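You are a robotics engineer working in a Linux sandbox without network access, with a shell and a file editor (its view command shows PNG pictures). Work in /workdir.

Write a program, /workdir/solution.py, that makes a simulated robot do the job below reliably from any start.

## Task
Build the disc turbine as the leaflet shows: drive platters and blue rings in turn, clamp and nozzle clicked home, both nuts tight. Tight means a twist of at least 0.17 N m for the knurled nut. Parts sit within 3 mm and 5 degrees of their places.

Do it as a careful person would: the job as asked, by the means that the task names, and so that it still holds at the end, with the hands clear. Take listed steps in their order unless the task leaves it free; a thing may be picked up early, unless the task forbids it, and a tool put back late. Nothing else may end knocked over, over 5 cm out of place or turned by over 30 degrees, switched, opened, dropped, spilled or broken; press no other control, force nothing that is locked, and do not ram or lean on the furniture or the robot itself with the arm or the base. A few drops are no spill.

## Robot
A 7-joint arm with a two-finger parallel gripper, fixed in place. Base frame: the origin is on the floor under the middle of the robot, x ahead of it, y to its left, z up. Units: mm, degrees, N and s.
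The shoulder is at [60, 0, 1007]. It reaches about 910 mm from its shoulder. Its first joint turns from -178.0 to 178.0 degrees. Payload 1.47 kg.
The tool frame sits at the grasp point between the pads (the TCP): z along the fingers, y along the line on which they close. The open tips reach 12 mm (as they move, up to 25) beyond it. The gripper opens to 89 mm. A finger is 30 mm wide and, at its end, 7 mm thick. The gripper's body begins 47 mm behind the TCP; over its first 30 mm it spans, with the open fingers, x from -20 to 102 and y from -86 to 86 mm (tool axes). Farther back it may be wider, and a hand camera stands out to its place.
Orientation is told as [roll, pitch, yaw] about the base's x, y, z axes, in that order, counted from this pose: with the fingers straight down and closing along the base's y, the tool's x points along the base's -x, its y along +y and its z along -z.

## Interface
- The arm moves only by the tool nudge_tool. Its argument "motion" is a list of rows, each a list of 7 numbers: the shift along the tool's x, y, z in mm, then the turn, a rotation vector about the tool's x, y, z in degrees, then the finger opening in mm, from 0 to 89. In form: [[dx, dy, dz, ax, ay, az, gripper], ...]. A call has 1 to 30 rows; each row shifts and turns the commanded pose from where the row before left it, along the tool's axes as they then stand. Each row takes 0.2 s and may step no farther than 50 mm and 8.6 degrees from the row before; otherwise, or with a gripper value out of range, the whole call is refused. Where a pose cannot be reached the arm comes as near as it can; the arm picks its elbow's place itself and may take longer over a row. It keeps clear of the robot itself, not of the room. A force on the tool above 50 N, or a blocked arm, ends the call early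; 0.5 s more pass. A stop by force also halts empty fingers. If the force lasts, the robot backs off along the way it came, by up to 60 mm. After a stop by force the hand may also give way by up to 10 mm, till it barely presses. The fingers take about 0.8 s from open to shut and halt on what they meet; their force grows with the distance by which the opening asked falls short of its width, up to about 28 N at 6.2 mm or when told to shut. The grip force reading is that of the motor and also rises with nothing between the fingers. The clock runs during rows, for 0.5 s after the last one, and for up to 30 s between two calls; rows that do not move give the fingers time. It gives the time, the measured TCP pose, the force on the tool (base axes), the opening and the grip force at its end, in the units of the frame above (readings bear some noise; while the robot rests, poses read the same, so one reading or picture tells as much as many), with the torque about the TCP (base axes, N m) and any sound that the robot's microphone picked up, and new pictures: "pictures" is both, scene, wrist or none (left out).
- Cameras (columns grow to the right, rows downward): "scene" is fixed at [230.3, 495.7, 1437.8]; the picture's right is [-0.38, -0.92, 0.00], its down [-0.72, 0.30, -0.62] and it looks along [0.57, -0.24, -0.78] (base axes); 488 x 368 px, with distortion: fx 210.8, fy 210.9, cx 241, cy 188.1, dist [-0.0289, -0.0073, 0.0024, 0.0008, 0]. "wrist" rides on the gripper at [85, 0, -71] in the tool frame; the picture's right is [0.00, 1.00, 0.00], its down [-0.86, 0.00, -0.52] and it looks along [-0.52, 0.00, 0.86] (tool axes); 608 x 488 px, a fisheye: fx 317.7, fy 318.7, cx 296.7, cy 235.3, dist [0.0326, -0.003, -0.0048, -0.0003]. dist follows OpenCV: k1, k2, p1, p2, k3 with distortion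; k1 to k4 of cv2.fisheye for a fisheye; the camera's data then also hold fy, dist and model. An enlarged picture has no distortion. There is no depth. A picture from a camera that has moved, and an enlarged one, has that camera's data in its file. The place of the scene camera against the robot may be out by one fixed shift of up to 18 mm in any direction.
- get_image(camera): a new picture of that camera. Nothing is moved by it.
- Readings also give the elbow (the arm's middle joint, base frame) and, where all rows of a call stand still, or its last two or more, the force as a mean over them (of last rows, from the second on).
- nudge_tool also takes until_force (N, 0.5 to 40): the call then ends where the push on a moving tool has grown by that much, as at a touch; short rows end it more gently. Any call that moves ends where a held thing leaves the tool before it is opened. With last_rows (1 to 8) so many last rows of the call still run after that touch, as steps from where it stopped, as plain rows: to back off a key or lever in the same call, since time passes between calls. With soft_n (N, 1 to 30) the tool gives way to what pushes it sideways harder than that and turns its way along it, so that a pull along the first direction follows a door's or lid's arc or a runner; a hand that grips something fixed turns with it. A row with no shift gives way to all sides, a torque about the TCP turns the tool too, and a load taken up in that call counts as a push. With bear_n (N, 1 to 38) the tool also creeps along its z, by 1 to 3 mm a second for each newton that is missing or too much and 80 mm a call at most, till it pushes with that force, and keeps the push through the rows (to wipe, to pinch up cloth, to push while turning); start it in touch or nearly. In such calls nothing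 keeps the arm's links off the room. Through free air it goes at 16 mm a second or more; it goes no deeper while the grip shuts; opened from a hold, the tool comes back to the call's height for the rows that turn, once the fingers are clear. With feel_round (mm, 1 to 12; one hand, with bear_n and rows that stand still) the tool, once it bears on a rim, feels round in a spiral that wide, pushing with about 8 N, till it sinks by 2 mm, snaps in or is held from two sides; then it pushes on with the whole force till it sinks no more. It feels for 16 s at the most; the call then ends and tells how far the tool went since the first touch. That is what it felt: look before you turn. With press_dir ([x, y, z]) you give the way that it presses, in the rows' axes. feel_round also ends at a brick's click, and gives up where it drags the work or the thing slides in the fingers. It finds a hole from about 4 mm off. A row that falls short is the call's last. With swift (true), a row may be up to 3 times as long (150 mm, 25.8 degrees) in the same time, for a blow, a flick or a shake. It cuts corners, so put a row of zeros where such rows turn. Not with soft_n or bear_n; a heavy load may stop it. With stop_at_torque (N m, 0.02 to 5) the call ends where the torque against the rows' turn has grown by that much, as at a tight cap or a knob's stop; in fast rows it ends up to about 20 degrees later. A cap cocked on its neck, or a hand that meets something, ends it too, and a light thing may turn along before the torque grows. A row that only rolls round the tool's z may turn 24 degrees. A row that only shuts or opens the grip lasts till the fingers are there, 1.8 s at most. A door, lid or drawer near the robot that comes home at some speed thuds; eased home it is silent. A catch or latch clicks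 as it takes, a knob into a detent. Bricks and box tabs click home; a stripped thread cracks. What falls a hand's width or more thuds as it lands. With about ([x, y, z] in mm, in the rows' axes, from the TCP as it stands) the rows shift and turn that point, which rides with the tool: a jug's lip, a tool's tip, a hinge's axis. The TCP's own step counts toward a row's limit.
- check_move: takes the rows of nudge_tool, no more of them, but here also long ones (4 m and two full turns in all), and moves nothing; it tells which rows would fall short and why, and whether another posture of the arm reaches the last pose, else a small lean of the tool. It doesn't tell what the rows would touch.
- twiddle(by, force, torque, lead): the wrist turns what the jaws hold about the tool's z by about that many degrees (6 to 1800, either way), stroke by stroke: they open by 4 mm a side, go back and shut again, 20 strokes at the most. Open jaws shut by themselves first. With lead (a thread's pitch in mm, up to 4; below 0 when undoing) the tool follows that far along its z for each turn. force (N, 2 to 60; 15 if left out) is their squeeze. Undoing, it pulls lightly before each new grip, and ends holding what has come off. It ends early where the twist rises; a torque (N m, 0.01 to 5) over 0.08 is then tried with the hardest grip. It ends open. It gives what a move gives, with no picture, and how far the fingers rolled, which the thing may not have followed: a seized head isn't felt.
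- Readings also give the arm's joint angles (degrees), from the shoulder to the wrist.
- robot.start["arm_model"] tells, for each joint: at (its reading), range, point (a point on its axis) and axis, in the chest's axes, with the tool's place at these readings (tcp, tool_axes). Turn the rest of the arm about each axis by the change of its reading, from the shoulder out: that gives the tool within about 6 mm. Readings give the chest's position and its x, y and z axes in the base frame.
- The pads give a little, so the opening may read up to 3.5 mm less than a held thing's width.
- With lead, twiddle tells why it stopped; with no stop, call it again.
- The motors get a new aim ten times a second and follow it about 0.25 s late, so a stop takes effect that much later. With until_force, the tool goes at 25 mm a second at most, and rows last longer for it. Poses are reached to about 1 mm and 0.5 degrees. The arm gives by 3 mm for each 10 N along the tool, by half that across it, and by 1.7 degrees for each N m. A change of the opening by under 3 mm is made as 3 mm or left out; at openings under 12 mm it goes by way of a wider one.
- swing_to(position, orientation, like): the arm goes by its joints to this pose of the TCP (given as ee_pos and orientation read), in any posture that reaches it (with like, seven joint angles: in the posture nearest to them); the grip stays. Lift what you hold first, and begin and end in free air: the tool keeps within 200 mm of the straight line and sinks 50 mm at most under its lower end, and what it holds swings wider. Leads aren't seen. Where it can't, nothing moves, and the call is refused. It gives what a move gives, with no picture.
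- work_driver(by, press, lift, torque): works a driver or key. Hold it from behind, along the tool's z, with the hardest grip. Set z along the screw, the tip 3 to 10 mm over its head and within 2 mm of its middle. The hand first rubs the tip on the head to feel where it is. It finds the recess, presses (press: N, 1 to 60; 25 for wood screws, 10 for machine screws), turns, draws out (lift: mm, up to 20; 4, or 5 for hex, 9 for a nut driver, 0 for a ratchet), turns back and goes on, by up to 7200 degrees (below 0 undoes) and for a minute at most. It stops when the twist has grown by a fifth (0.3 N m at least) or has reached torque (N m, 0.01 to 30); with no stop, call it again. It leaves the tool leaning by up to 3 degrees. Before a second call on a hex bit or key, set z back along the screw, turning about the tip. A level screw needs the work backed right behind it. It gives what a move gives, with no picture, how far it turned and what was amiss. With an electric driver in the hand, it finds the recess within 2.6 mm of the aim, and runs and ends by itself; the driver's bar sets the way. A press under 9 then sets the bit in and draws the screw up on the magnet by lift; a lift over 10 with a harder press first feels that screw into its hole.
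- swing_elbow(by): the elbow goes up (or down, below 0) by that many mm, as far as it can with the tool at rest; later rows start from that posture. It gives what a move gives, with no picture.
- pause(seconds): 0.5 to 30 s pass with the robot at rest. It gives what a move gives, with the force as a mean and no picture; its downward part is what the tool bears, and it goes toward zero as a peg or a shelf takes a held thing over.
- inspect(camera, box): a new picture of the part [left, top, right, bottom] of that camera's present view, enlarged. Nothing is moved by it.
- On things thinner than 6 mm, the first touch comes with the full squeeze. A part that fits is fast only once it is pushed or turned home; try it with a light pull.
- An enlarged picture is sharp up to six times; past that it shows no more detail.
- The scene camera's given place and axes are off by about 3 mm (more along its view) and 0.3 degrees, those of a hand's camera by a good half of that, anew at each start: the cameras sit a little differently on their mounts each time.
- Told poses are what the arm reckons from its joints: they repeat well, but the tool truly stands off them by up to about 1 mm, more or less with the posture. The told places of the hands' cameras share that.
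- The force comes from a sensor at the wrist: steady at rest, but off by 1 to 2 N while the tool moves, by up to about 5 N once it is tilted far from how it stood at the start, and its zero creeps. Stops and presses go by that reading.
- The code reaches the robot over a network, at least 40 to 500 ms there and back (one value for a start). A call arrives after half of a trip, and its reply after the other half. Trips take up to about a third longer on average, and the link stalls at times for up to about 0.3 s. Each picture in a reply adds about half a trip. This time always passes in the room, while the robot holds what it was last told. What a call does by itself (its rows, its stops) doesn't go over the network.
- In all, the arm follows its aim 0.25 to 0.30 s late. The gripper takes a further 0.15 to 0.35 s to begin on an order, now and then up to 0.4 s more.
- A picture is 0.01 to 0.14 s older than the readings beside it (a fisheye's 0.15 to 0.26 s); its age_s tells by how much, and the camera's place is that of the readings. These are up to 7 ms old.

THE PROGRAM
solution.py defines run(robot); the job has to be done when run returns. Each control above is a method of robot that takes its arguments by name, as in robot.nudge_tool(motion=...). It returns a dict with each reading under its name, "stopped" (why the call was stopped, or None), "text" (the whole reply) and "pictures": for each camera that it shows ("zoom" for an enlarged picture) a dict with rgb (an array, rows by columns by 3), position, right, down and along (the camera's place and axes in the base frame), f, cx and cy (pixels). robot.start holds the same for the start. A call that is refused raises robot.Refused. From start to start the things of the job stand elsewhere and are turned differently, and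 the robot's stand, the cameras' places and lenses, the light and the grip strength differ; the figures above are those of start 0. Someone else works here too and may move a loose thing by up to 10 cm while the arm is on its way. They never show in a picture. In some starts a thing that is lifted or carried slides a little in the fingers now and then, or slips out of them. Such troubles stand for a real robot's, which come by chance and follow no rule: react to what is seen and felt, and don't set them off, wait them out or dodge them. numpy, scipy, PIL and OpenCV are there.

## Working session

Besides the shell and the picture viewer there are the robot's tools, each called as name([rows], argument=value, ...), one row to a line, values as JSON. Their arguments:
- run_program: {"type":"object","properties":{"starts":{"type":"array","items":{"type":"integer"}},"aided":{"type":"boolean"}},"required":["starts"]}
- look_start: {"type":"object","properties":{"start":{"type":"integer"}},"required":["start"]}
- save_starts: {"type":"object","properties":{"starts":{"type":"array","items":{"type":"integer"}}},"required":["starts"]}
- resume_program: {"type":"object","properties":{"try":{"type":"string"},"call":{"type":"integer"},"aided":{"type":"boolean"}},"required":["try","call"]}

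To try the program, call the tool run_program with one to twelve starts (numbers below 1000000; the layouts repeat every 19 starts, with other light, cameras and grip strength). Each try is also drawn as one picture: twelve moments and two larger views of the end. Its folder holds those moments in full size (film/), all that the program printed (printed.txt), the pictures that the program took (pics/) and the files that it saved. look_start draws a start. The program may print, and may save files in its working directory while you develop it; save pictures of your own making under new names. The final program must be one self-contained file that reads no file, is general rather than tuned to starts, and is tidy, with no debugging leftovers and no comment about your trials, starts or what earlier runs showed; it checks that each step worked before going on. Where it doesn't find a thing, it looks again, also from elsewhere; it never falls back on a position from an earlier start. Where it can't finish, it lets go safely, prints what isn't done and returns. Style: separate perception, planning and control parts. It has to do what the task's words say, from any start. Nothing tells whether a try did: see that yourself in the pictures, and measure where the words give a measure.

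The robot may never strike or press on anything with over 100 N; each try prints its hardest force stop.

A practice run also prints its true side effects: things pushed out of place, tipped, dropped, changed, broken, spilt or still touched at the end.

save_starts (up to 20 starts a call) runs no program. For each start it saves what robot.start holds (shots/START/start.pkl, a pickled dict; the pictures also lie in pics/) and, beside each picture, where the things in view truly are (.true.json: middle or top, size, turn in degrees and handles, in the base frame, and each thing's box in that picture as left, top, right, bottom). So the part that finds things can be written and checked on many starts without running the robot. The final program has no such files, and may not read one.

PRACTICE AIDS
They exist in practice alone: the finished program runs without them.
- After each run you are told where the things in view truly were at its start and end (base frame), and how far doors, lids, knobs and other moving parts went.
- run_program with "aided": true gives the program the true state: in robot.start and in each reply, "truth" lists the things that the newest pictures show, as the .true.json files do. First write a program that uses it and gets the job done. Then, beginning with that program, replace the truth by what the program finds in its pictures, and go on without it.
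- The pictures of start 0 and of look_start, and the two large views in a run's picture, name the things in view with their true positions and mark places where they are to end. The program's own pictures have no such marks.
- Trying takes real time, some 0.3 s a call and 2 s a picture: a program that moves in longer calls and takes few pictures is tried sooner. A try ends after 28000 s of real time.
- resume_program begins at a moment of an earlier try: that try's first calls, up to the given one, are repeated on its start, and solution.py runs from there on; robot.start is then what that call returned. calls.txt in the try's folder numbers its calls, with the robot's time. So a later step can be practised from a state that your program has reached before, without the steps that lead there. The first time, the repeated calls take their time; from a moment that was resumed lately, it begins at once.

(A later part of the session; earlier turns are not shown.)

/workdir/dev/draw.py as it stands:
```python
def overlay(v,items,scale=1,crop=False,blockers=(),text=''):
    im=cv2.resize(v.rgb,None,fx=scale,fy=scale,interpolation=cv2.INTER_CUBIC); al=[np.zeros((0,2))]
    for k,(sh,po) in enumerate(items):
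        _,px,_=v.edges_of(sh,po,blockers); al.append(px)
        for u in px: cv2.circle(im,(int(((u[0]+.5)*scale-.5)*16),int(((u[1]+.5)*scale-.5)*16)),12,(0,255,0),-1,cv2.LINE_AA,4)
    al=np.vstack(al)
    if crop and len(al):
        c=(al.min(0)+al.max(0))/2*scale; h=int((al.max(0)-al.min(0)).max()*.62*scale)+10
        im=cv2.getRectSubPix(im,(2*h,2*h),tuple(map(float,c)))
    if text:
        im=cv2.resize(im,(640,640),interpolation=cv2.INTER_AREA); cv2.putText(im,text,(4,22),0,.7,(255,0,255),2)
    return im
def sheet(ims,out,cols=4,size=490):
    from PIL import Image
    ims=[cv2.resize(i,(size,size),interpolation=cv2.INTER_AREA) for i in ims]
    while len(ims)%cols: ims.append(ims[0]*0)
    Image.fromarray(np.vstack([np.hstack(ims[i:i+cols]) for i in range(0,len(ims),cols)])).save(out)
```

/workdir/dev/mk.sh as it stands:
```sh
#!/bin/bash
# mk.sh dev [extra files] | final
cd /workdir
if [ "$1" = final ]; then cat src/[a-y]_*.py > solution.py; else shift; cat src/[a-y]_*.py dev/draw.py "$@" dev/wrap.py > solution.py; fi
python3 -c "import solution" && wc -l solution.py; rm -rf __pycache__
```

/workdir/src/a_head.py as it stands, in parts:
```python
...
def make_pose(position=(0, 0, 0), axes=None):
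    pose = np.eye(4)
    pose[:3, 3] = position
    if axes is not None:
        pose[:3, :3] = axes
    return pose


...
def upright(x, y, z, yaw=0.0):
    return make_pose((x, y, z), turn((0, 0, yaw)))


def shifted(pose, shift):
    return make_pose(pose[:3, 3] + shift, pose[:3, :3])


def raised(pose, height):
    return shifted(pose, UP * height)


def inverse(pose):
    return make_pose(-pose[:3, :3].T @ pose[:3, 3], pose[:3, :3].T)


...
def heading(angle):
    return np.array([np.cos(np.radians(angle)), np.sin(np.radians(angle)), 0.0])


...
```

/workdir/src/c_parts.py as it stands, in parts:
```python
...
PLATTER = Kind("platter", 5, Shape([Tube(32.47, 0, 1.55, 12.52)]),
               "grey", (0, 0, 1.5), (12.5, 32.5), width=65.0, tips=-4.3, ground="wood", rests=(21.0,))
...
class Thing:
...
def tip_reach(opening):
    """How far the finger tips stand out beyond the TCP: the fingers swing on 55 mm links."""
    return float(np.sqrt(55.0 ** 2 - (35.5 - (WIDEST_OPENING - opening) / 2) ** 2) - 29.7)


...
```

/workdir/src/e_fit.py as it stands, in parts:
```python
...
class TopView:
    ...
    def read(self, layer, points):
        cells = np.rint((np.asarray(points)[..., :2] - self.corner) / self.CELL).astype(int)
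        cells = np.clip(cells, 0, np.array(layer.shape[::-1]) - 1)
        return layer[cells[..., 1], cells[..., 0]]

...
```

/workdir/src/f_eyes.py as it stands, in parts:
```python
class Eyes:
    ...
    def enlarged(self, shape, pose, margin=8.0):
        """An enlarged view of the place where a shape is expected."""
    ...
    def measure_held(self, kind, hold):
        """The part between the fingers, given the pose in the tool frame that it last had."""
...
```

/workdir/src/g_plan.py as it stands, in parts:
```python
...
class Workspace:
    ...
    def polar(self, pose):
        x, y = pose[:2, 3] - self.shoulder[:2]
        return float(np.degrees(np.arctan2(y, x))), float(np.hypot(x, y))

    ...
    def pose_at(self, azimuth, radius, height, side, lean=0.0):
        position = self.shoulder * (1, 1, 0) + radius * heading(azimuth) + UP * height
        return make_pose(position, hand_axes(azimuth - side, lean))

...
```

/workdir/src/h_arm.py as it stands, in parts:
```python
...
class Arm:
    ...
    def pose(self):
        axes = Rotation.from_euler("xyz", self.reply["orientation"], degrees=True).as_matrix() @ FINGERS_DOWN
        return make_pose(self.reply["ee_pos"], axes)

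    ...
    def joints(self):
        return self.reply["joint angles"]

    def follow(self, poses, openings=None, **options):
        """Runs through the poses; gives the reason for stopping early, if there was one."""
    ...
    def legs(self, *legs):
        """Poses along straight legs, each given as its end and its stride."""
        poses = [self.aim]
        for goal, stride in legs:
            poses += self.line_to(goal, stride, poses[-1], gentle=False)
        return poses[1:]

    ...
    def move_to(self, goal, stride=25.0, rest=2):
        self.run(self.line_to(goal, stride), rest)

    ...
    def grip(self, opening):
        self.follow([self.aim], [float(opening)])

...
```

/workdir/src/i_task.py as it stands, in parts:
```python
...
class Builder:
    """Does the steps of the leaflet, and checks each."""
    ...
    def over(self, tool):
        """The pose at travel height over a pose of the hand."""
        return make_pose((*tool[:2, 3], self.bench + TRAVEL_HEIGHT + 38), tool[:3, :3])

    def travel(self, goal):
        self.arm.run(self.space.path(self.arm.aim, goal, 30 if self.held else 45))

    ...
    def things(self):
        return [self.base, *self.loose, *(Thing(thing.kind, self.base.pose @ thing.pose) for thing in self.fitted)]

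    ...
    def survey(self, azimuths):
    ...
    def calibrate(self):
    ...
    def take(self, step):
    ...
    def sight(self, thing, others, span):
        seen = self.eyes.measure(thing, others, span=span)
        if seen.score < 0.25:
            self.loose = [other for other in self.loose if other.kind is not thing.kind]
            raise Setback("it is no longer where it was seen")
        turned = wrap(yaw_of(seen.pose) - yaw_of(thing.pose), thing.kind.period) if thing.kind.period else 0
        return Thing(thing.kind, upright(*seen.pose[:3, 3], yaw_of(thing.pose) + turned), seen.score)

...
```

run_program(starts=[21,22,23,24], aided=true)

```text
start 21: the program ran to its end; ended at 86 s after 67 calls; force stops 0; side effects: none; picture: runs/010_start21/film.png
truly, at the start (base frame, mm): turbine base middle [465.0, 284.0, 779.0], turned -53.0 degrees; rotor hub middle [234.0, 310.0, 759.0], turned -70.0 degrees; drive platter middle [278.0, 440.0, 762.0], turned -44.0 degrees; spacer ring middle [499.0, 119.0, 760.0], turned -45.0 degrees; drive platter middle [374.0, 407.0, 762.0], turned -44.0 degrees; spacer ring middle [540.0, 161.0, 760.0], turned -45.0 degrees; drive platter middle [338.0, 502.0, 762.0], turned -44.0 degrees; spacer ring middle [581.0, 202.0, 760.0], turned -45.0 degrees; drive platter middle [434.0, 469.0, 762.0], turned -44.0 degrees; spacer ring middle [622.0, 243.0, 760.0], turned -45.0 degrees; drive platter middle [398.0, 564.0, 762.0], turned -44.0 degrees; turbine casing middle [606.0, 40.0, 762.0], turned 144.0 degrees; turbine cover middle [740.0, 227.0, 751.0], turned 53.0 degrees; platter clamp middle [424.0, 168.0, 745.0], turned 143.0 degrees; air nozzle middle [340.0, 283.0, 756.0],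 turned -135.0 degrees; knurled nut middle [557.0, 405.0, 750.0], turned -108.0 degrees
truly, at the end (base frame, mm): turbine base middle [465.0, 284.0, 779.0], turned -53.0 degrees; rotor hub middle [234.0, 310.0, 759.0], turned -70.0 degrees; drive platter middle [278.0, 440.0, 762.0], turned -44.0 degrees; spacer ring middle [499.0, 119.0, 760.0], turned -45.0 degrees; drive platter middle [374.0, 407.0, 762.0], turned -44.0 degrees; spacer ring middle [540.0, 161.0, 760.0], turned -45.0 degrees; drive platter middle [338.0, 502.0, 762.0], turned -44.0 degrees; spacer ring middle [581.0, 202.0, 760.0], turned -45.0 degrees; drive platter middle [434.0, 469.0, 762.0], turned -44.0 degrees; spacer ring middle [622.0, 243.0, 760.0], turned -45.0 degrees; drive platter middle [398.0, 564.0, 762.0], turned -44.0 degrees; turbine casing middle [606.0, 40.0, 762.0], turned 144.0 degrees; turbine cover middle [740.0, 227.0, 751.0], turned 53.0 degrees; platter clamp middle [424.0, 168.0, 745.0], turned 143.0 degrees; air nozzle middle [340.0, 283.0, 756.0], turned -135.0 degrees; knurled nut middle [557.0, 405.0, 750.0], turned -108.0 degrees
                                                                                                                                                                                                                                                                                                                                                                                                                                                                                                                                                                                                                                                                                                                                                                                                                                                                                                                                                                                                                                                                                                                                                                                                                                                                                      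                                                                                                                                                                                                                                                                                                                                                                                                                                                                                                                                                                                                                                                                                                                                                                                                                                                                                                                                                                                                                                                                                                                                                                                                                                                                                           
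real 140 calls 68

start 22: the program ran to its end; ended at 109 s after 67 calls; force stops 0; side effects: none; picture: runs/010_start22/film.png
truly, at the start (base frame, mm): turbine base middle [500.0, 368.0, 779.0], turned -45.0 degrees; rotor hub middle [132.0, 406.0, 759.0], turned -44.0 degrees; drive platter middle [194.0, 454.0, 762.0], turned -45.0 degrees; spacer ring middle [468.0, 136.0, 760.0], turned -43.0 degrees; drive platter middle [289.0, 420.0, 762.0], turned -45.0 degrees; spacer ring middle [507.0, 179.0, 760.0], turned -43.0 degrees; drive platter middle [255.0, 515.0, 762.0], turned -45.0 degrees; spacer ring middle [547.0, 221.0, 760.0], turned -43.0 degrees; drive platter middle [350.0, 481.0, 762.0], turned -45.0 degrees; spacer ring middle [587.0, 264.0, 760.0], turned -43.0 degrees; drive platter middle [315.0, 576.0, 762.0], turned -45.0 degrees; turbine casing middle [588.0, 85.0, 762.0], turned -122.0 degrees; turbine cover middle [715.0, 185.0, 751.0], turned 32.0 degrees; platter clamp middle [338.0, 305.0, 745.0], turned -27.0 degrees; air nozzle middle [678.0, 316.0, 756.0], turned 104.0 degrees; knurled nut middle [507.0, 529.0, 750.0], turned -112.0 degrees
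truly, at the end (base frame, mm): turbine base middle [500.0, 368.0, 779.0], turned -45.0 degrees; rotor hub middle [132.0, 406.0, 759.0], turned -44.0 degrees; drive platter middle [194.0, 454.0, 762.0], turned -45.0 degrees; spacer ring middle [468.0, 136.0, 760.0], turned -43.0 degrees; drive platter middle [289.0, 420.0, 762.0], turned -45.0 degrees; spacer ring middle [507.0, 179.0, 760.0], turned -43.0 degrees; drive platter middle [255.0, 515.0, 762.0], turned -45.0 degrees; spacer ring middle [547.0, 221.0, 760.0], turned -43.0 degrees; drive platter middle [350.0, 481.0, 762.0], turned -45.0 degrees; spacer ring middle [587.0, 264.0, 760.0], turned -43.0 degrees; drive platter middle [315.0, 576.0, 762.0], turned -45.0 degrees; turbine casing middle [588.0, 85.0, 762.0], turned -122.0 degrees; turbine cover middle [715.0, 185.0, 751.0], turned 32.0 degrees; platter clamp middle [338.0, 305.0, 745.0], turned -27.0 degrees; air nozzle middle [678.0, 316.0, 756.0], turned 104.0 degrees; knurled nut middle [507.0, 529.0, 750.0], turned -112.0 degrees
                                                                                                                                                                                                                                                                                                                                                                                                                                                                                                                                                                                                                                                                                                                                                                                                                                                                                                                                                                                                                                                                                                                                                                                                                                                                                                                                                                              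                                                                                                                                                                                                                                                                                                                                                                                                                                                                                                                                                                                                                                                                                                                                                                                                                                                                                                                                                                                                                                                                                                                                                                                                   
real 168 calls 68

start 23: the program ran to its end; ended at 109 s after 67 calls; force stops 0; side effects: none; picture: runs/010_start23/film.png
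truly, at the start (base frame, mm): turbine base middle [524.0, 336.0, 779.0], turned -55.0 degrees; rotor hub middle [383.0, 229.0, 759.0], turned 50.0 degrees; drive platter middle [229.0, 416.0, 762.0], turned -47.0 degrees; spacer ring middle [522.0, 126.0, 760.0], turned -42.0 degrees; drive platter middle [323.0, 378.0, 762.0], turned -47.0 degrees; spacer ring middle [561.0, 169.0, 760.0], turned -42.0 degrees; drive platter middle [292.0, 475.0, 762.0], turned -47.0 degrees; spacer ring middle [600.0, 212.0, 760.0], turned -42.0 degrees; drive platter middle [386.0, 437.0, 762.0], turned -47.0 degrees; spacer ring middle [639.0, 255.0, 760.0], turned -42.0 degrees; drive platter middle [354.0, 534.0, 762.0], turned -47.0 degrees; turbine casing middle [590.0, 48.0, 762.0], turned -122.0 degrees; turbine cover middle [700.0, 140.0, 751.0], turned -53.0 degrees; platter clamp middle [454.0, 572.0, 745.0], turned -104.0 degrees; air nozzle middle [480.0, 190.0, 756.0], turned 159.0 degrees; knurled nut middle [444.0, 245.0, 750.0], turned -19.0 degrees
truly, at the end (base frame, mm): turbine base middle [524.0, 336.0, 779.0], turned -55.0 degrees; rotor hub middle [383.0, 229.0, 759.0], turned 50.0 degrees; drive platter middle [229.0, 416.0, 762.0], turned -47.0 degrees; spacer ring middle [522.0, 126.0, 760.0], turned -42.0 degrees; drive platter middle [323.0, 378.0, 762.0], turned -47.0 degrees; spacer ring middle [561.0, 169.0, 760.0], turned -42.0 degrees; drive platter middle [292.0, 475.0, 762.0], turned -47.0 degrees; spacer ring middle [600.0, 212.0, 760.0], turned -42.0 degrees; drive platter middle [386.0, 437.0, 762.0], turned -47.0 degrees; spacer ring middle [639.0, 255.0, 760.0], turned -42.0 degrees; drive platter middle [354.0, 534.0, 762.0],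 turned -47.0 degrees; turbine casing middle [590.0, 48.0, 762.0], turned -122.0 degrees; turbine cover middle [700.0, 140.0, 751.0], turned -53.0 degrees; platter clamp middle [454.0, 572.0, 745.0], turned -104.0 degrees; air nozzle middle [480.0, 190.0, 756.0], turned 159.0 degrees; knurled nut middle [444.0, 245.0, 750.0], turned -19.0 degrees
                                                                                                                                                                                                                                                                                                                                                                                                                                                                                                                                                                                                                                                                                                                                                                                                                                                                                                                                                                                                                                                                                                                                                                                                                                                                                                                                                                                                                                                                                                                                                                                                                                                                                                                                                                                                                                                                                                                                                                                                                                                                                                                                   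                                                                                                                                                                                                                                                                                                                                                                                                                                              
real 171 calls 68

start 24: the program ran to its end; ended at 114 s after 67 calls; force stops 0; side effects: none; picture: runs/010_start24/film.png
truly, at the start (base frame, mm): turbine base middle [467.0, 249.0, 779.0], turned -45.0 degrees; rotor hub middle [413.0, 137.0, 759.0], turned 133.0 degrees; drive platter middle [216.0, 338.0, 762.0], turned -47.0 degrees; spacer ring middle [499.0, 49.0, 760.0], turned -45.0 degrees; drive platter middle [310.0, 300.0, 762.0], turned -47.0 degrees; spacer ring middle [540.0, 90.0, 760.0], turned -45.0 degrees; drive platter middle [279.0, 397.0, 762.0], turned -47.0 degrees; spacer ring middle [581.0, 131.0, 760.0], turned -45.0 degrees; drive platter middle [373.0, 358.0, 762.0], turned -47.0 degrees; spacer ring middle [622.0, 172.0, 760.0], turned -45.0 degrees; drive platter middle [342.0, 455.0, 762.0], turned -47.0 degrees; turbine casing middle [607.0, 27.0, 762.0], turned 47.0 degrees; turbine cover middle [802.0, 177.0, 751.0], turned 77.0 degrees; platter clamp middle [555.0, -75.0, 745.0], turned -45.0 degrees; air nozzle middle [564.0, 368.0, 756.0], turned 81.0 degrees; knurled nut middle [407.0, 565.0, 750.0], turned -46.0 degrees
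truly, at the end (base frame, mm): turbine base middle [467.0, 249.0, 779.0], turned -45.0 degrees; rotor hub middle [413.0, 137.0, 759.0], turned 133.0 degrees; drive platter middle [216.0, 338.0, 762.0], turned -47.0 degrees; spacer ring middle [499.0, 49.0, 760.0], turned -45.0 degrees; drive platter middle [310.0, 300.0, 762.0], turned -47.0 degrees; spacer ring middle [540.0, 90.0, 760.0], turned -45.0 degrees; drive platter middle [279.0, 397.0, 762.0], turned -47.0 degrees; spacer ring middle [581.0, 131.0, 760.0], turned -45.0 degrees; drive platter middle [373.0, 358.0, 762.0], turned -47.0 degrees; spacer ring middle [622.0, 172.0, 760.0], turned -45.0 degrees; drive platter middle [342.0, 455.0, 762.0], turned -47.0 degrees; turbine casing middle [607.0, 27.0, 762.0], turned 47.0 degrees; turbine cover middle [802.0, 177.0, 751.0], turned 77.0 degrees; platter clamp middle [555.0, -75.0, 745.0], turned -45.0 degrees; air nozzle middle [564.0, 368.0, 756.0], turned 81.0 degrees; knurled nut middle [407.0, 565.0, 750.0], turned -46.0 degrees
                                                                                                                                                                                                                                                                                                                                                                                                                                                                                                                                                                                                                                                                                                                                                                                                                                                                                                                                                                                                                                                                                                                                                                                                                                                                                                                                                                                    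                                                                                                                                                                                                                                                                                                                                                                                                                                                                                                                                                                                                                                                                                                                                                                                                                                                                                                                                                                                                                                                                                                                                                                                             
real 174 calls 68
```

```bash
cd /workdir && paste <(grep '^E' runs/010_start21/printed.txt) <(grep '^E' runs/010_start22/printed.txt) | tr -s ' ' ; for s in 21 22 23 24; do grep '^found' runs/010_start$s/printed.txt | awk '{printf "%s %s; ", $2, $NF}'; echo; done
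```

```text
E 0 [-0.14 0.41 0. ] [-0.22 -0.01 -0.28]	E 0 [ 0.15 0.25 -0.5 ] [-0.28 0.1 -0.25]
E 0 [-0.24 0.41 0. ] [-0.18 0.08 -0.28]	E 0 [ 0.15 0.25 -0.5 ] [-0.28 0.1 -0.25]
E 0 [-0.14 0.41 0. ] [-0.22 -0.01 -0.28]	E 0 [ 0.15 0.25 -0.5 ] [-0.28 0.1 -0.25]
E 0 [-0.14 0.41 0. ] [-0.22 -0.01 -0.28]	E 0 [ 0.15 0.25 -0.5 ] [-0.28 0.1 -0.25]
E 0 [-0.24 0.41 0. ] [-0.22 -0.01 -0.28]	E 0 [ 0.15 0.25 -0.5 ] [-0.28 0.1 -0.25]
E 0 [-0.14 0.41 0. ] [-0.22 -0.01 -0.28]	E 0 [ 0.15 0.25 -0.5 ] [-0.28 0.1 -0.25]
E 0 [-0.14 0.41 0. ] [-0.22 -0.01 -0.28]	E 0 [ 0.15 0.25 -0.5 ] [-0.28 0.1 -0.25]
E 0 [-0.24 0.41 0. ] [-0.18 0.08 -0.28]	E 0 [ 0.15 0.25 -0.5 ] [-0.28 0.1 -0.25]
E 0 [-0.14 0.41 0. ] [-0.22 -0.01 -0.28]	E 0 [ 0.15 0.25 -0.5 ] [-0.28 0.1 -0.25]
E 1 [-0.04 0.51 0. ] [-0.18 0.08 -0.28]	E 1 [0.15 0.25 0.5 ] [-0.28 0.1 -0.25]
E 1 [-0.14 0.61 0. ] [-0.22 -0.01 -0.28]	E 1 [-0.05 0.15 0.5 ] [-0.28 0.1 -0.25]
E 1 [-0.04 0.31 -0.1 ] [-0.22 -0.01 -0.28]	E 1 [-0.05 0.05 0.7 ] [-0.28 0.1 -0.25]
E 1 [-0.04 0.41 0. ] [-0.22 -0.01 -0.28]	E 1 [-0.15 0.25 0.6 ] [-0.28 0.1 -0.25]
E 1 [-0.24 0.61 -0.4 ] [-0.18 0.08 -0.28]	E 1 [-0.05 0.25 0.4 ] [-0.28 0.1 -0.25]
E 1 [-0.14 0.31 -0.3 ] [-0.18 0.08 -0.28]	E 1 [-0.15 0.05 0.2 ] [-0.28 0.1 -0.25]
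E 1 [-0.44 0.21 -0.4 ] [-0.18 0.08 -0.28]	E 1 [-0.05 0.05 0.3 ] [-0.28 0.1 -0.25]
E 1 [-0.24 0.31 -0.2 ] [-0.18 0.08 -0.28]	E 1 [-0.05 -0.05 0.4 ] [-0.28 0.1 -0.25]
E 1 [-0.24 0.31 0.9 ] [-0.22 -0.01 -0.28]	E 1 [-0.05 -0.15 0.5 ] [-0.28 0.1 -0.25]
E 2 [-0.64 0.31 -0.2 ] [-0.18 0.08 -0.28]	E 2 [-0.25 -0.15 0.6 ] [-0.28 0.1 -0.25]
E 2 [ 0.26 0.61 -0.5 ] [-0.22 -0.01 -0.28]	E 2 [-0.55 -0.15 0.6 ] [-0.28 0.1 -0.25]
E 2 [-0.04 0.61 -0.5 ] [-0.22 -0.01 -0.28]	E 2 [0.05 0.25 0.2 ] [-0.28 0.1 -0.25]
E 2 [-0.34 0.61 -0.5 ] [-0.22 -0.01 -0.28]	E 2 [-0.35 0.15 0.1 ] [-0.28 0.1 -0.25]
E 2 [-0.64 0.61 -0.5 ] [-0.22 -0.01 -0.28]	E 2 [-0.65 0.15 0.1 ] [-0.28 0.1 -0.25]
E 2 [-0.24 1.11 -0.3 ] [-0.18 0.08 -0.28]	E 2 [ 0.05 0.35 -0.1 ] [-0.28 0.1 -0.25]
E 2 [-0.54 1.11 -0.3 ] [-0.22 -0.01 -0.28]	E 2 [-0.25 0.35 0. ] [-0.28 0.1 -0.25]
E 2 [-0.84 1.11 -0.3 ] [-0.22 -0.01 -0.28]	E 2 [-0.65 0.35 0. ] [-0.28 0.1 -0.25]
E 2 [-0.04 1.41 -0.4 ] [-0.18 0.08 -0.28]	E 2 [-0.45 0.95 0. ] [-0.28 0.1 -0.25]
E 3 [-0.34 1.41 -0.2 ] [-0.18 0.08 -0.28]	E 3 [-0.45 0.95 -0.3 ] [-0.28 0.1 -0.25]
E 3 [-0.54 1.11 0.3 ] [-0.22 -0.01 -0.28]	E 3 [-0.55 0.75 0.4 ] [-0.19 0.07 -0.25]
E 3 [-0.44 1.41 -0.4 ] [-0.27 0.13 -0.28]	E 3 [-0.25 0.75 -0.5 ] [-0.28 0.1 -0.25]
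E 3 [-0.54 1.41 0.3 ] [-0.22 -0.01 -0.28]	E 3 [-0.25 0.95 0.4 ] [-0.19 0.07 -0.25]
E 3 [-0.54 1.11 -0.3 ] [-0.18 0.08 -0.28]	E 3 [-0.55 0.85 -0.5 ] [-0.28 0.1 -0.25]
E 3 [-0.34 0.91 0.8 ] [-0.22 -0.01 -0.28]	E 3 [-0.15 0.95 -0.1 ] [-0.19 0.07 -0.25]
E 3 [-0.44 1.11 -0.2 ] [-0.27 0.13 -0.28]	E 3 [-0.65 0.85 -0.2 ] [-0.28 0.1 -0.25]
E 3 [-0.54 1.31 0.7 ] [-0.22 -0.01 -0.28]	E 3 [-0.35 0.65 -0.2 ] [-0.28 0.1 -0.25]
E 3 [-0.34 1.31 -0.1 ] [-0.27 0.13 -0.28]	E 3 [-0.45 0.65 -0.4 ] [-0.28 0.1 -0.25]
E 4 [-0.64 1.11 0.1 ] [-0.22 -0.01 -0.28]	E 4 [-0.05 1.05 -0.1 ] [-0.19 0.07 -0.25]
E 4 [-0.74 1.31 -0.2 ] [-0.27 0.13 -0.28]	E 4 [-0.45 1.05 -0.8 ] [-0.25 0.2 -0.25]
E 4 [-0.64 1.31 -0.4 ] [-0.22 -0.01 -0.28]	E 4 [-0.25 1.45 0.3 ] [-0.19 0.07 -0.25]
E 4 [ 0.06 1.41 -0.2 ] [-0.27 0.13 -0.28]	E 4 [-0.65 0.85 -0.1 ] [-0.28 0.1 -0.25]
E 4 [-0.24 1.51 0.2 ] [-0.22 -0.01 -0.28]	E 4 [-0.05 1.45 0.1 ] [-0.19 0.07 -0.25]
E 4 [-0.14 1.61 -0.4 ] [-0.27 0.13 -0.28]	E 4 [-0.85 0.95 0.3 ] [-0.28 0.1 -0.25]
E 4 [-0.74 1.01 0.4 ] [-0.22 -0.01 -0.28]	E 4 [-0.45 0.95 0. ] [-0.28 0.1 -0.25]
E 4 [-0.34 1.51 0.5 ] [-0.18 0.08 -0.28]	E 4 [-0.05 0.75 0. ] [-0.28 0.1 -0.25]
E 4 [-0.44 1.11 0.2 ] [-0.22 -0.01 -0.28]	E 4 [0.05 0.95 0.2 ] [-0.19 0.07 -0.25]
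base 0.54; casing 0.37; cover 0.74; platter 0.78; platter 0.73; platter 0.73; platter 0.7; platter 0.67; ring 0.62; ring 0.55; ring 0.48; ring 0.46; clamp 0.71; hub 0.52; nut 0.6; nut 0.58; nozzle 0.27; 
base 0.46; casing 0.32; cover 0.48; platter 0.86; platter 0.69; platter 0.65; platter 0.65; platter 0.57; ring 0.66; ring 0.59; ring 0.54; ring 0.43; clamp 0.63; hub 0.41; nut 0.56; nut 0.54; nozzle 0.28; 
base 0.58; casing 0.36; cover 0.64; platter 0.79; platter 0.72; platter 0.68; platter 0.66; platter 0.62; ring 0.66; ring 0.51; ring 0.5; ring 0.45; clamp 0.71; hub 0.51; nut 0.65; nut 0.61; nozzle 0.32; 
base 0.55; casing 0.3; cover 0.74; platter 0.73; platter 0.7; platter 0.7; platter 0.62; platter 0.62; ring 0.64; ring 0.63; ring 0.6; ring 0.47; clamp 0.54; hub 0.38; nut 0.47; nut 0.41; nozzle 0.19; 
```

```bash
cd /workdir && cat > dev/e5.py <<'E'
def free_spot(b):
    m = b.planner.bench_map; top = m.top
    bare = (cv2.blur(m.bare, (3, 3)) > 0.6).astype(np.uint8)
    d = cv2.distanceTransform(bare, cv2.DIST_L2, 3) * top.CELL
    az0 = b.space.polar(b.base.pose)[0]
    c = [b.space.pose_at(a, r, b.bench, 90) for a in np.arange(-50, 90, 3) for r in range(330, 600, 15)]
    p = max(c, key=lambda p: min(top.read(d, p[:3, 3]), 90) - 0.1*abs(b.space.polar(p)[0]-az0))
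    print('spot', p[:3,3], top.read(d, p[:3, 3]))
    return p
def run(robot):
    b = Builder(robot)
    b.survey(np.arange(-60, 101, 20))
    for t in b.things(): print('found', t.kind.name, t.pose[:3,3].round(), round(t.score,2))
    a = b.arm
    az, r = b.space.polar(b.base.pose)
    home = b.over(b.space.pose_at(az, r, 0, 60))
    b.travel(home)
    R, T = heading(az), heading(az + 90)
    def rep(m):
        e = a.pose[:3,3]-a.aim[:3,3]; print('E', m, np.round([e@R, e@T, e[2]], 1), a.joints[:4])
    for k in range(28):
        a.follow([shifted(a.aim, T*0.4*(1 if k < 14 else -1))]); rep('t')
    for k in range(16):
        s = [3, 6][k//8] * (-1)**k
        a.follow([shifted(home, T*s), shifted(home, T*s), home]); rep(f'kick{s}')
    b.calibrate()
    step = b.steps[1]
    b.take(step)
    spot = free_spot(b)
    b.travel(b.over(spot))
    a.move_to(raised(spot, tip_reach(65) + 6))
    a.grip(77); b.held = None
    a.move_to(raised(spot, 70))
    th = b.sight(Thing(PLATTER, upright(*spot[:3,3])), [], 9)
    for press in (0.0, 2.0):
        tool = make_pose(th.pose[:3,3], spot[:3,:3]); tool[2,3] = b.bench + tip_reach(71)
        a.opening = 71
        a.move_to(raised(tool, 5))
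        a.follow(a.legs((raised(tool, -6), 1.0)), until_force=3.0)
        a.follow([raised(a.aim, 1.4 - press)])
        a.grip(0)
        b.eyes.enlarged(PLATTER.shape, th.pose)
        hold = inverse(a.pose) @ th.pose
        a.move_to(raised(a.aim, 20), 5)
        b.eyes.measure_held(PLATTER, hold)
        a.move_to(raised(a.aim, 60)); a.move_to(raised(a.aim, -75))
        b.eyes.measure_held(PLATTER, hold)
        a.grip(77)
        a.move_to(raised(spot, 70))
        th = b.sight(th, [], 9)
    print('\n'*3000)
E
dev/mk.sh dev dev/e5.py
```

```text
1510 solution.py
```

run_program(starts=[26,28,29,30], aided=true)

```text
start 26: the program ran to its end; ended at 168 s after 96 calls; force stops 0; side effects: none; picture: runs/011_start26/film.png
truly, at the start (base frame, mm): turbine base middle [465.0, 347.0, 779.0], turned -26.0 degrees; rotor hub middle [350.0, 591.0, 759.0], turned 170.0 degrees; drive platter middle [164.0, 392.0, 762.0], turned -41.0 degrees; spacer ring middle [428.0, 119.0, 760.0], turned -45.0 degrees; drive platter middle [261.0, 364.0, 762.0], turned -41.0 degrees; spacer ring middle [469.0, 161.0, 760.0], turned -45.0 degrees; drive platter middle [220.0, 457.0, 762.0], turned -41.0 degrees; spacer ring middle [510.0, 202.0, 760.0], turned -45.0 degrees; drive platter middle [318.0, 428.0, 762.0], turned -41.0 degrees; spacer ring middle [551.0, 243.0, 760.0], turned -45.0 degrees; drive platter middle [277.0, 521.0, 762.0], turned -41.0 degrees; turbine casing middle [513.0, 25.0, 762.0], turned -52.0 degrees; turbine cover middle [631.0, 141.0, 751.0], turned 136.0 degrees; platter clamp middle [386.0, 204.0, 745.0], turned -165.0 degrees; air nozzle middle [586.0, 81.0, 756.0], turned 122.0 degrees; knurled nut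 middle [273.0, 260.0, 750.0], turned 53.0 degrees
truly, at the end (base frame, mm): turbine base middle [465.0, 347.0, 779.0], turned -26.0 degrees; rotor hub middle [350.0, 591.0, 759.0], turned 170.0 degrees; drive platter middle [331.0, 282.0, 741.0], turned 64.0 degrees; spacer ring middle [428.0, 119.0, 760.0], turned -45.0 degrees; drive platter middle [261.0, 364.0, 762.0], turned -41.0 degrees; spacer ring middle [469.0, 161.0, 760.0], turned -45.0 degrees; drive platter middle [220.0, 457.0, 762.0], turned -41.0 degrees; spacer ring middle [510.0, 202.0, 760.0], turned -45.0 degrees; drive platter middle [318.0, 428.0, 762.0], turned -41.0 degrees; spacer ring middle [551.0, 243.0, 760.0], turned -45.0 degrees; drive platter middle [277.0, 521.0, 762.0], turned -41.0 degrees; turbine casing middle [513.0, 25.0, 762.0], turned -52.0 degrees; turbine cover middle [631.0, 141.0, 751.0], turned 136.0 degrees; platter clamp middle [386.0, 204.0, 745.0], turned -165.0 degrees; air nozzle middle [586.0, 81.0, 756.0], turned 122.0 degrees; knurled nut middle [273.0, 260.0, 750.0], turned 53.0 degrees
 g=21.0 J=[67, 9, -20, 146, 7, 26, -95] mean force: [-0.06, 0.03, -0.21]
#88 r2 nudge_tool {'motion': 1} t=154.3 p=[331.0, 279.8, 765.9] o=[0.0, -0.1, -43.9] F=[-0.2, 0.0, 0.0] T=[0.02, -0.02, 0.0] w=77.2 g=0.1 J=[67, 9, -20, 146, 7, 26, -95] mean force: [-0.1, 0.01, -0.07]
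#89 r3 nudge_tool {'motion': 6} t=156.3 p=[331.1, 279.8, 810.3] o=[0.0, -0.1, -43.9] F=[-0.2, 0.1, -0.3] T=[0.0, -0.03, 0.01] w=77.2 g=0.1 J=[68, 1, -22, 145, 1, 34, -91] mean force: [-0.28, -0.06, -0.2]
#90 r2 inspect
       truth drive platter [330, 280, 741, 0] y63.0
     fit platter score 0.74 at [330.57 280.19 740.42] yaw 0.0 tilt 0.0 change [-0.35 -0.16  0.48  0.   -0.    0.01]
#91 r3 nudge_tool {'motion': 6} t=158.8 p=[330.8, 279.3, 762.9] o=[0.0, -0.1, -43.9] F=[-0.4, 0.1, -0.1] T=[-0.01, -0.04, 0.0] w=71.2 g=0.1 J=[71, 10, -24, 146, 9, 25, -97] mean force: [-0.22, 0.03, -0.26]
#92 r4 nudge_tool {'motion': 12, 'until_force': 3.0} t=161.3 p=[330.7, 279.6, 758.3] o=[0.0, -0.1, -43.9] F=[-0.2, -0.2, 0.6] T=[0.03, -0.01, 0.01] w=71.2 g=0.1 J=[71, 11, -23, 146, 10, 24, -98] stopped in row 9: the force on the tool changed by as much as was asked; the commanded pose now lies on the row's line, as far along as the tool got
#93 r1 nudge_tool {'motion': 1} t=162.4 p=[330.6, 279.4, 759.5] o=[0.0, -0.1, -43.9] F=[-0.2, 0.1, -0.2] T=[0.0, -0.03, 0.0] w=71.2 g=0.1 J=[71, 11, -24, 146, 10, 25, -98] 
#94 r6 nudge_tool {'motion': 1} t=165.6 p=[332.3, 280.6, 766.1] o=[0.4, 0.0, -43.7] F=[-0.6, -2.9, 13.5] T=[-0.06, 0.0, 0.02] w=0.0 g=14.6 J=[71, 10, -24, 146, 9, 25, -97] mean force: [-1.72, -2.12, 11.24]
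#95 r3 inspect
       truth drive platter [332, 282, 741, 0] y64.0
#96 r4 nudge_tool {'motion': 9} t=167.8 p=[330.9, 279.4, 776.1] o=[0.1, 0.0, -43.7] F=[-0.2, 0.1, -0.1] T=[-0.01, -0.02, 0.0] w=0.0 g=16.3 J=[71, 8, -24, 146, 7, 27, -95] stopped in row 6: the held thing left the tool; the commanded pose is now the measured one
Traceback (most recent call last):
  File "solution.py", line 1505, in run
    try: _run(_Proxy(robot))
         ~~~~^^^^^^^^^^^^^^^
  File "solution.py", line 1446, in run
    a.move_to(raised(a.aim, 20), 5)
    ~~~~~~~~~^^^^^^^^^^^^^^^^^^^^^^
  File "solution.py", line 1081, in move_to
    self.run(self.line_to(goal, stride), rest)
    ~~~~~~~~^^^^^^^^^^^^^^^^^^^^^^^^^^^^^^^^^^
  File "solution.py", line 1078, in run
    raise Setback(stopped)
<run_path>.Setback: stopped in row 6: the held thing left the tool; the commanded pose is now the measured one

real 280 calls 97

start 28: the program ran to its end; ended at 148 s after 96 calls; force stops 0; side effects: none; picture: runs/011_start28/film.png
truly, at the start (base frame, mm): turbine base middle [346.0, 337.0, 779.0], turned 148.0 degrees; rotor hub middle [406.0, 522.0, 759.0], turned 43.0 degrees; drive platter middle [105.0, 445.0, 762.0], turned -47.0 degrees; spacer ring middle [392.0, 153.0, 760.0], turned -45.0 degrees; drive platter middle [199.0, 407.0, 762.0], turned -47.0 degrees; spacer ring middle [433.0, 194.0, 760.0], turned -45.0 degrees; drive platter middle [168.0, 504.0, 762.0], turned -47.0 degrees; spacer ring middle [474.0, 234.0, 760.0], turned -45.0 degrees; drive platter middle [262.0, 466.0, 762.0], turned -47.0 degrees; spacer ring middle [515.0, 275.0, 760.0], turned -45.0 degrees; drive platter middle [231.0, 562.0, 762.0], turned -47.0 degrees; turbine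 casing middle [509.0, 81.0, 762.0], turned 77.0 degrees; turbine cover middle [703.0, 286.0, 751.0], turned 111.0 degrees; platter clamp middle [316.0, 178.0, 745.0], turned 117.0 degrees; air nozzle middle [437.0, 443.0, 756.0], turned 44.0 degrees; knurled nut middle [513.0, 375.0, 750.0], turned 65.0 degrees
truly, at the end (base frame, mm): turbine base middle [346.0, 337.0, 779.0], turned 148.0 degrees; rotor hub middle [406.0, 522.0, 759.0], turned 43.0 degrees; drive platter middle [105.0, 445.0, 762.0], turned -47.0 degrees; spacer ring middle [392.0, 153.0, 760.0], turned -45.0 degrees; drive platter middle [614.0, 190.0, 741.0], turned 56.0 degrees; spacer ring middle [433.0, 194.0, 760.0], turned -45.0 degrees; drive platter middle [168.0, 504.0, 762.0], turned -47.0 degrees; spacer ring middle [474.0, 234.0, 760.0], turned -45.0 degrees; drive platter middle [262.0, 466.0, 762.0], turned -47.0 degrees; spacer ring middle [515.0, 275.0, 760.0], turned -45.0 degrees; drive platter middle [231.0, 562.0, 762.0], turned -47.0 degrees; turbine casing middle [509.0, 81.0, 762.0], turned 77.0 degrees; turbine cover middle [703.0, 286.0, 751.0], turned 111.0 degrees; platter clamp middle [316.0, 178.0, 745.0], turned 117.0 degrees; knurled nut middle [513.0, 375.0, 750.0], turned 65.0 degrees; knurled nut middle [231.0, 250.0, 750.0], turned 134.0 degrees
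1] w=64.4 g=27.6 J=[8, 35, 12, 104, -10, 42, -83] mean force: [0.08, 0.19, -0.48]
#88 r3 nudge_tool {'motion': 1} t=136.6 p=[599.4, 185.4, 766.7] o=[0.1, -0.1, -71.2] F=[0.1, 0.1, -0.3] T=[-0.01, 0.02, 0.01] w=77.2 g=0.2 J=[8, 35, 12, 104, -10, 42, -83] mean force: [0.08, 0.09, -0.3]
#89 r2 nudge_tool {'motion': 6} t=138.5 p=[599.5, 185.1, 810.3] o=[0.1, -0.1, -71.2] F=[-0.1, 0.0, -0.4] T=[0.01, -0.02, 0.0] w=77.2 g=0.1 J=[8, 30, 13, 103, -9, 47, -84] mean force: [-0.06, -0.11, -0.29]
#90 r2 inspect
       truth drive platter [599, 184, 741, 0] y57.0
     fit platter score 0.69 at [599.26 184.57 739.48] yaw -0.0 tilt 0.0 change [ 0.21 -0.8  -0.06 -0.   -0.   -0.02]
#91 r2 nudge_tool {'motion': 6} t=140.6 p=[599.4, 184.6, 764.3] o=[0.1, -0.1, -71.2] F=[0.0, 0.1, -0.3] T=[-0.02, 0.0, 0.01] w=71.2 g=0.0 J=[8, 35, 12, 104, -11, 42, -83] mean force: [0.18, 0.02, -0.32]
#92 r3 nudge_tool {'motion': 12, 'until_force': 3.0} t=143.2 p=[599.7, 184.6, 758.1] o=[0.0, -0.1, -71.2] F=[0.4, 0.2, 0.2] T=[-0.01, 0.04, 0.0] w=71.6 g=0.0 J=[8, 36, 12, 104, -11, 41, -83] stopped in row 10: the force on the tool changed by as much as was asked; the commanded pose now lies on the row's line, as far along as the tool got
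#93 r2 nudge_tool {'motion': 1} t=144.1 p=[599.4, 184.6, 759.2] o=[0.1, -0.1, -71.2] F=[0.1, 0.0, -0.4] T=[-0.01, 0.02, 0.0] w=71.2 g=0.0 J=[8, 36, 12, 104, -11, 41, -83] 
#94 r4 nudge_tool {'motion': 1} t=146.3 p=[600.7, 185.3, 765.9] o=[0.3, 0.0, -71.0] F=[-3.5, -0.9, 10.6] T=[-0.06, 0.11, 0.0] w=0.0 g=21.6 J=[8, 35, 12, 104, -11, 42, -83] mean force: [-2.42, -0.77, 7.95]
#95 r2 inspect
       truth drive platter [615, 190, 741, 0] y56.0
#96 r3 nudge_tool {'motion': 9} t=148.1 p=[599.9, 184.8, 776.6] o=[0.2, 0.0, -71.1] F=[0.0, 0.0, -0.1] T=[0.0, 0.0, 0.0] w=0.0 g=21.3 J=[8, 34, 12, 104, -10, 43, -83] stopped in row 6: the held thing left the tool; the commanded pose is now the measured one
Traceback (most recent call last):
  File "solution.py", line 1505, in run
    try: _run(_Proxy(robot))
         ~~~~^^^^^^^^^^^^^^^
  File "solution.py", line 1446, in run
    a.move_to(raised(a.aim, 20), 5)
    ~~~~~~~~~^^^^^^^^^^^^^^^^^^^^^^
  File "solution.py", line 1081, in move_to
    self.run(self.line_to(goal, stride), rest)
    ~~~~~~~~^^^^^^^^^^^^^^^^^^^^^^^^^^^^^^^^^^
  File "solution.py", line 1078, in run
    raise Setback(stopped)
<run_path>.Setback: stopped in row 6: the held thing left the tool; the commanded pose is now the measured one

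real 255 calls 97

start 29: the program ran to its end; ended at 193 s after 103 calls; force stops 0; side effects: none; picture: runs/011_start29/film.png
truly, at the start (base frame, mm): turbine base middle [429.0, 245.0, 779.0], turned -53.0 degrees; rotor hub middle [621.0, 330.0, 759.0], turned 143.0 degrees; drive platter middle [167.0, 347.0, 762.0], turned -41.0 degrees; spacer ring middle [463.0, 84.0, 760.0], turned -45.0 degrees; drive platter middle [264.0, 320.0, 762.0], turned -41.0 degrees; spacer ring middle [504.0, 125.0, 760.0], turned -45.0 degrees; drive platter middle [223.0, 412.0, 762.0], turned -41.0 degrees; spacer ring middle [545.0, 166.0, 760.0], turned -45.0 degrees; drive platter middle [321.0, 385.0, 762.0], turned -41.0 degrees; spacer ring middle [586.0, 207.0, 760.0], turned -45.0 degrees; drive platter middle [279.0, 477.0, 762.0], turned -41.0 degrees; turbine casing middle [574.0, -5.0, 762.0], turned -142.0 degrees; turbine cover middle [684.0, 144.0, 751.0], turned 25.0 degrees; platter clamp middle [289.0, 209.0, 745.0], turned 27.0 degrees; air nozzle middle [399.0, 114.0, 756.0], turned -90.0 degrees; knurled nut middle [384.0, 588.0, 750.0], turned -36.0 degrees
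truly, at the end (base frame, mm): turbine base middle [429.0, 245.0, 779.0], turned -53.0 degrees; rotor hub middle [621.0, 330.0, 759.0], turned 143.0 degrees; drive platter middle [545.0, 327.0, 741.0], turned 77.0 degrees; spacer ring middle [463.0, 84.0, 760.0], turned -45.0 degrees; drive platter middle [264.0, 320.0, 762.0], turned -41.0 degrees; drive platter middle [223.0, 412.0, 762.0], turned -41.0 degrees; spacer ring middle [545.0, 166.0, 760.0], turned -45.0 degrees; drive platter middle [321.0, 385.0, 762.0], turned -41.0 degrees; spacer ring middle [586.0, 207.0, 760.0], turned -45.0 degrees; drive platter middle [279.0, 477.0, 762.0], turned -41.0 degrees; turbine casing middle [574.0, -5.0, 762.0], turned -142.0 degrees; turbine cover middle [684.0, 144.0, 751.0], turned 25.0 degrees; platter clamp middle [289.0, 209.0, 745.0], turned 27.0 degrees; air nozzle middle [399.0, 114.0, 756.0], turned -90.0 degrees; knurled nut middle [384.0, 588.0, 750.0], turned -36.0 degrees; knurled nut middle [489.0, 411.0, 750.0], turned 65.0 degrees
J=[24, 36, 12, 104, -10, 41, -83] stopped in row 10: the force on the tool changed by as much as was asked; the commanded pose now lies on the row's line, as far along as the tool got
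#93 r2 nudge_tool {'motion': 1} t=174.8 p=[533.2, 317.8, 759.4] o=[0.1, -0.2, -55.9] F=[0.5, 0.1, -0.6] T=[-0.02, 0.08, 0.01] w=70.7 g=0.1 J=[24, 36, 12, 104, -10, 41, -83] 
#94 r6 nudge_tool {'motion': 1} t=177.5 p=[532.9, 317.9, 765.5] o=[0.0, 0.0, -56.2] F=[0.5, 0.3, 0.1] T=[-0.03, 0.09, 0.0] w=0.0 g=18.7 J=[23, 35, 12, 104, -10, 42, -83] mean force: [-0.69, -0.7, 4.71] | stopped in row 1: the held thing left the tool; the commanded pose is now the measured one
#95 r3 inspect
       truth drive platter [545, 327, 741, 0] y77.0
#96 r5 nudge_tool {'motion': 9} t=181.0 p=[533.7, 318.5, 785.3] o=[0.1, 0.0, -56.2] F=[0.3, 0.0, -0.6] T=[0.0, 0.05, 0.01] w=0.0 g=20.2 J=[23, 33, 12, 104, -10, 44, -84] mean force: [0.29, -0.04, -0.61]
#97 r2 inspect
     fit platter score 0.11 at [532.35 322.81 755.28] yaw 0.0 tilt 3.6 change [ 4.04  1.11  3.88  0.04 -3.55 -0.  ]
#98 r4 nudge_tool {'motion': 7} t=184.1 p=[533.5, 318.4, 845.8] o=[0.1, 0.0, -56.2] F=[0.6, 0.0, -0.4] T=[-0.01, 0.1, 0.01] w=0.0 g=20.4 J=[22, 27, 14, 102, -8, 52, -85] mean force: [0.38, 0.05, -0.39]
#99 r5 nudge_tool {'motion': 8} t=186.6 p=[533.3, 318.1, 770.8] o=[0.1, 0.0, -56.2] F=[0.6, 0.0, -0.5] T=[0.01, 0.09, 0.0] w=0.0 g=20.0 J=[23, 35, 13, 104, -11, 42, -83] mean force: [0.5, 0.07, -0.5]
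#100 r2 inspect
     fit platter score 0.13 at [531.96 322.31 748.62] yaw 0.1 tilt 5.8 change [ 3.99  1.08 -3.95  0.08 -5.78 -0.  ]
#101 r3 nudge_tool {'motion': 1} t=189.5 p=[533.3, 318.2, 771.0] o=[0.1, 0.0, -56.2] F=[0.4, 0.1, -0.6] T=[-0.01, 0.07, 0.01] w=77.2 g=0.1 J=[23, 35, 13, 104, -11, 42, -83] mean force: [0.42, 0.02, -0.5]
#102 r3 nudge_tool {'motion': 6} t=191.7 p=[533.1, 319.4, 809.5] o=[0.1, 0.0, -56.2] F=[0.3, 0.1, -0.6] T=[0.0, 0.05, 0.01] w=77.2 g=0.1 J=[22, 31, 14, 103, -10, 47, -84] mean force: [0.15, 0.03, -0.42]
#103 r2 inspect
     fit platter score 0.23 at [542.51 326.23 739.34] yaw -0.0 tilt 0.0 change [ 9.71  7.98 -0.03 -0.    0.   -0.  ]
Traceback (most recent call last):
  File "solution.py", line 1505, in run
    try: _run(_Proxy(robot))
         ~~~~^^^^^^^^^^^^^^^
  File "solution.py", line 1452, in run
    th = b.sight(th, [], 9)
  File "solution.py", line 1256, in sight
    raise Setback("it is no longer where it was seen")
<run_path>.Setback: it is no longer where it was seen

real 323 calls 104

start 30: the program ran to its end; ended at 194 s after 109 calls; force stops 2, the hardest at 50 N; side effects: turbine platter is still touched; picture: runs/011_start30/film.png
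truly, at the start (base frame, mm): turbine base middle [506.0, 239.0, 779.0], turned -50.0 degrees; rotor hub middle [190.0, 287.0, 759.0], turned -56.0 degrees; drive platter middle [237.0, 364.0, 762.0], turned -49.0 degrees; spacer ring middle [499.0, 49.0, 760.0], turned -45.0 degrees; drive platter middle [330.0, 324.0, 762.0], turned -49.0 degrees; spacer ring middle [540.0, 90.0, 760.0], turned -45.0 degrees; drive platter middle [302.0, 421.0, 762.0], turned -49.0 degrees; spacer ring middle [581.0, 131.0, 760.0], turned -45.0 degrees; drive platter middle [395.0, 381.0, 762.0], turned -49.0 degrees; spacer ring middle [622.0, 172.0, 760.0], turned -45.0 degrees; drive platter middle [366.0, 478.0, 762.0], turned -49.0 degrees; turbine casing middle [558.0, -67.0, 762.0], turned 100.0 degrees; turbine cover middle [747.0, 136.0, 751.0], turned 161.0 degrees; platter clamp middle [641.0, 6.0, 745.0], turned 49.0 degrees; air nozzle middle [391.0, 211.0, 756.0], turned 93.0 degrees; knurled nut middle [657.0, 296.0, 750.0], turned 113.0 degrees
truly, at the end (base frame, mm): turbine base middle [506.0, 239.0, 779.0], turned -50.0 degrees; rotor hub middle [190.0, 287.0, 759.0], turned -56.0 degrees; drive platter middle [356.0, 157.0, 741.0], turned 61.0 degrees; drive platter middle [330.0, 324.0, 762.0], turned -49.0 degrees; spacer ring middle [581.0, 131.0, 760.0], turned -45.0 degrees; drive platter middle [395.0, 381.0, 762.0], turned -49.0 degrees; spacer ring middle [622.0, 172.0, 760.0], turned -45.0 degrees; turbine casing middle [558.0, -67.0, 762.0], turned 100.0 degrees; turbine cover middle [747.0, 136.0, 751.0], turned 161.0 degrees; platter clamp middle [641.0, 6.0, 745.0], turned 49.0 degrees; air nozzle middle [391.0, 211.0, 756.0], turned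 93.0 degrees; knurled nut middle [455.0, 136.0, 750.0], turned -90.0 degrees; ring holder middle [576.0, 127.0, 751.0], turned -45.0 degrees; platter holder middle [332.0, 387.0, 753.0], turned -49.0 degrees; pack cover middle [762.0, -30.0, 744.0], turned 45.0 degrees
N
#102 r3 nudge_tool {'motion': 6} t=183.9 p=[352.7, 155.5, 810.2] o=[0.2, 0.0, -62.1] F=[0.0, -0.1, 0.1] T=[-0.01, 0.0, 0.0] w=76.8 g=0.1 J=[54, -10, -27, 157, -9, 32, -84] mean force: [-0.06, -0.09, 0.09] | stops so far: 1, the hardest at 50 N
#103 r2 inspect
     fit platter score 0.68 at [354.23 156.33 739.72] yaw -0.0 tilt 0.0 change [ 2.94  1.33  0.21 -0.    0.   -0.02]
#104 r2 nudge_tool {'motion': 6} t=186.6 p=[355.1, 156.5, 763.3] o=[0.2, 0.0, -62.1] F=[-0.1, -0.1, 0.1] T=[0.0, -0.02, -0.01] w=70.8 g=0.0 J=[56, 1, -28, 157, 2, 22, -91] mean force: [0.07, -0.11, 0.13] | stops so far: 1, the hardest at 50 N
#105 r3 nudge_tool {'motion': 12, 'until_force': 3.0} t=189.0 p=[355.5, 157.9, 758.3] o=[0.1, 0.0, -62.1] F=[-0.2, 0.3, 0.8] T=[-0.04, 0.0, 0.0] w=70.8 g=0.3 J=[56, 3, -27, 157, 3, 21, -92] stops so far: 1, the hardest at 50 N | stopped in row 8: the force on the tool changed by as much as was asked; the commanded pose now lies on the row's line, as far along as the tool got
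#106 r2 nudge_tool {'motion': 1} t=190.2 p=[355.4, 157.9, 758.3] o=[0.2, 0.0, -62.1] F=[-0.2, 0.0, 0.6] T=[-0.02, -0.01, -0.01] w=70.8 g=0.0 J=[56, 3, -27, 157, 3, 21, -92] stops so far: 1, the hardest at 50 N
#107 r3 nudge_tool {'motion': 1} t=191.7 p=[357.6, 157.6, 764.7] o=[-0.3, 0.0, -62.3] F=[0.0, -0.2, 4.0] T=[0.03, -0.16, 0.0] w=46.8 g=2.1 J=[56, 2, -28, 156, 2, 23, -91] mean force: [-2.03, -0.62, 7.4] | stops so far: 2, the hardest at 50 N | stopped in row 1: the force on the tool passed its limit at 50 N (the readings are from after the stop); the commanded pose is now the measured one
#108 r3 inspect
#109 r3 nudge_tool {'motion': 9} t=193.5 p=[357.7, 158.4, 765.8] o=[0.0, 0.0, -62.4] F=[0.2, 0.1, 1.3] T=[0.01, -0.05, -0.01] w=0.0 g=22.2 J=[56, 1, -28, 156, 1, 23, -91] stops so far: 2, the hardest at 50 N | stopped in row 1: the held thing left the tool; the commanded pose is now the measured one
Traceback (most recent call last):
  File "solution.py", line 1505, in run
    try: _run(_Proxy(robot))
         ~~~~^^^^^^^^^^^^^^^
  File "solution.py", line 1446, in run
    a.move_to(raised(a.aim, 20), 5)
    ~~~~~~~~~^^^^^^^^^^^^^^^^^^^^^^
  File "solution.py", line 1081, in move_to
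    self.run(self.line_to(goal, stride), rest)
    ~~~~~~~~^^^^^^^^^^^^^^^^^^^^^^^^^^^^^^^^^^
  File "solution.py", line 1078, in run
    raise Setback(stopped)
<run_path>.Setback: stopped in row 1: the held thing left the tool; the commanded pose is now the measured one

real 326 calls 110
```

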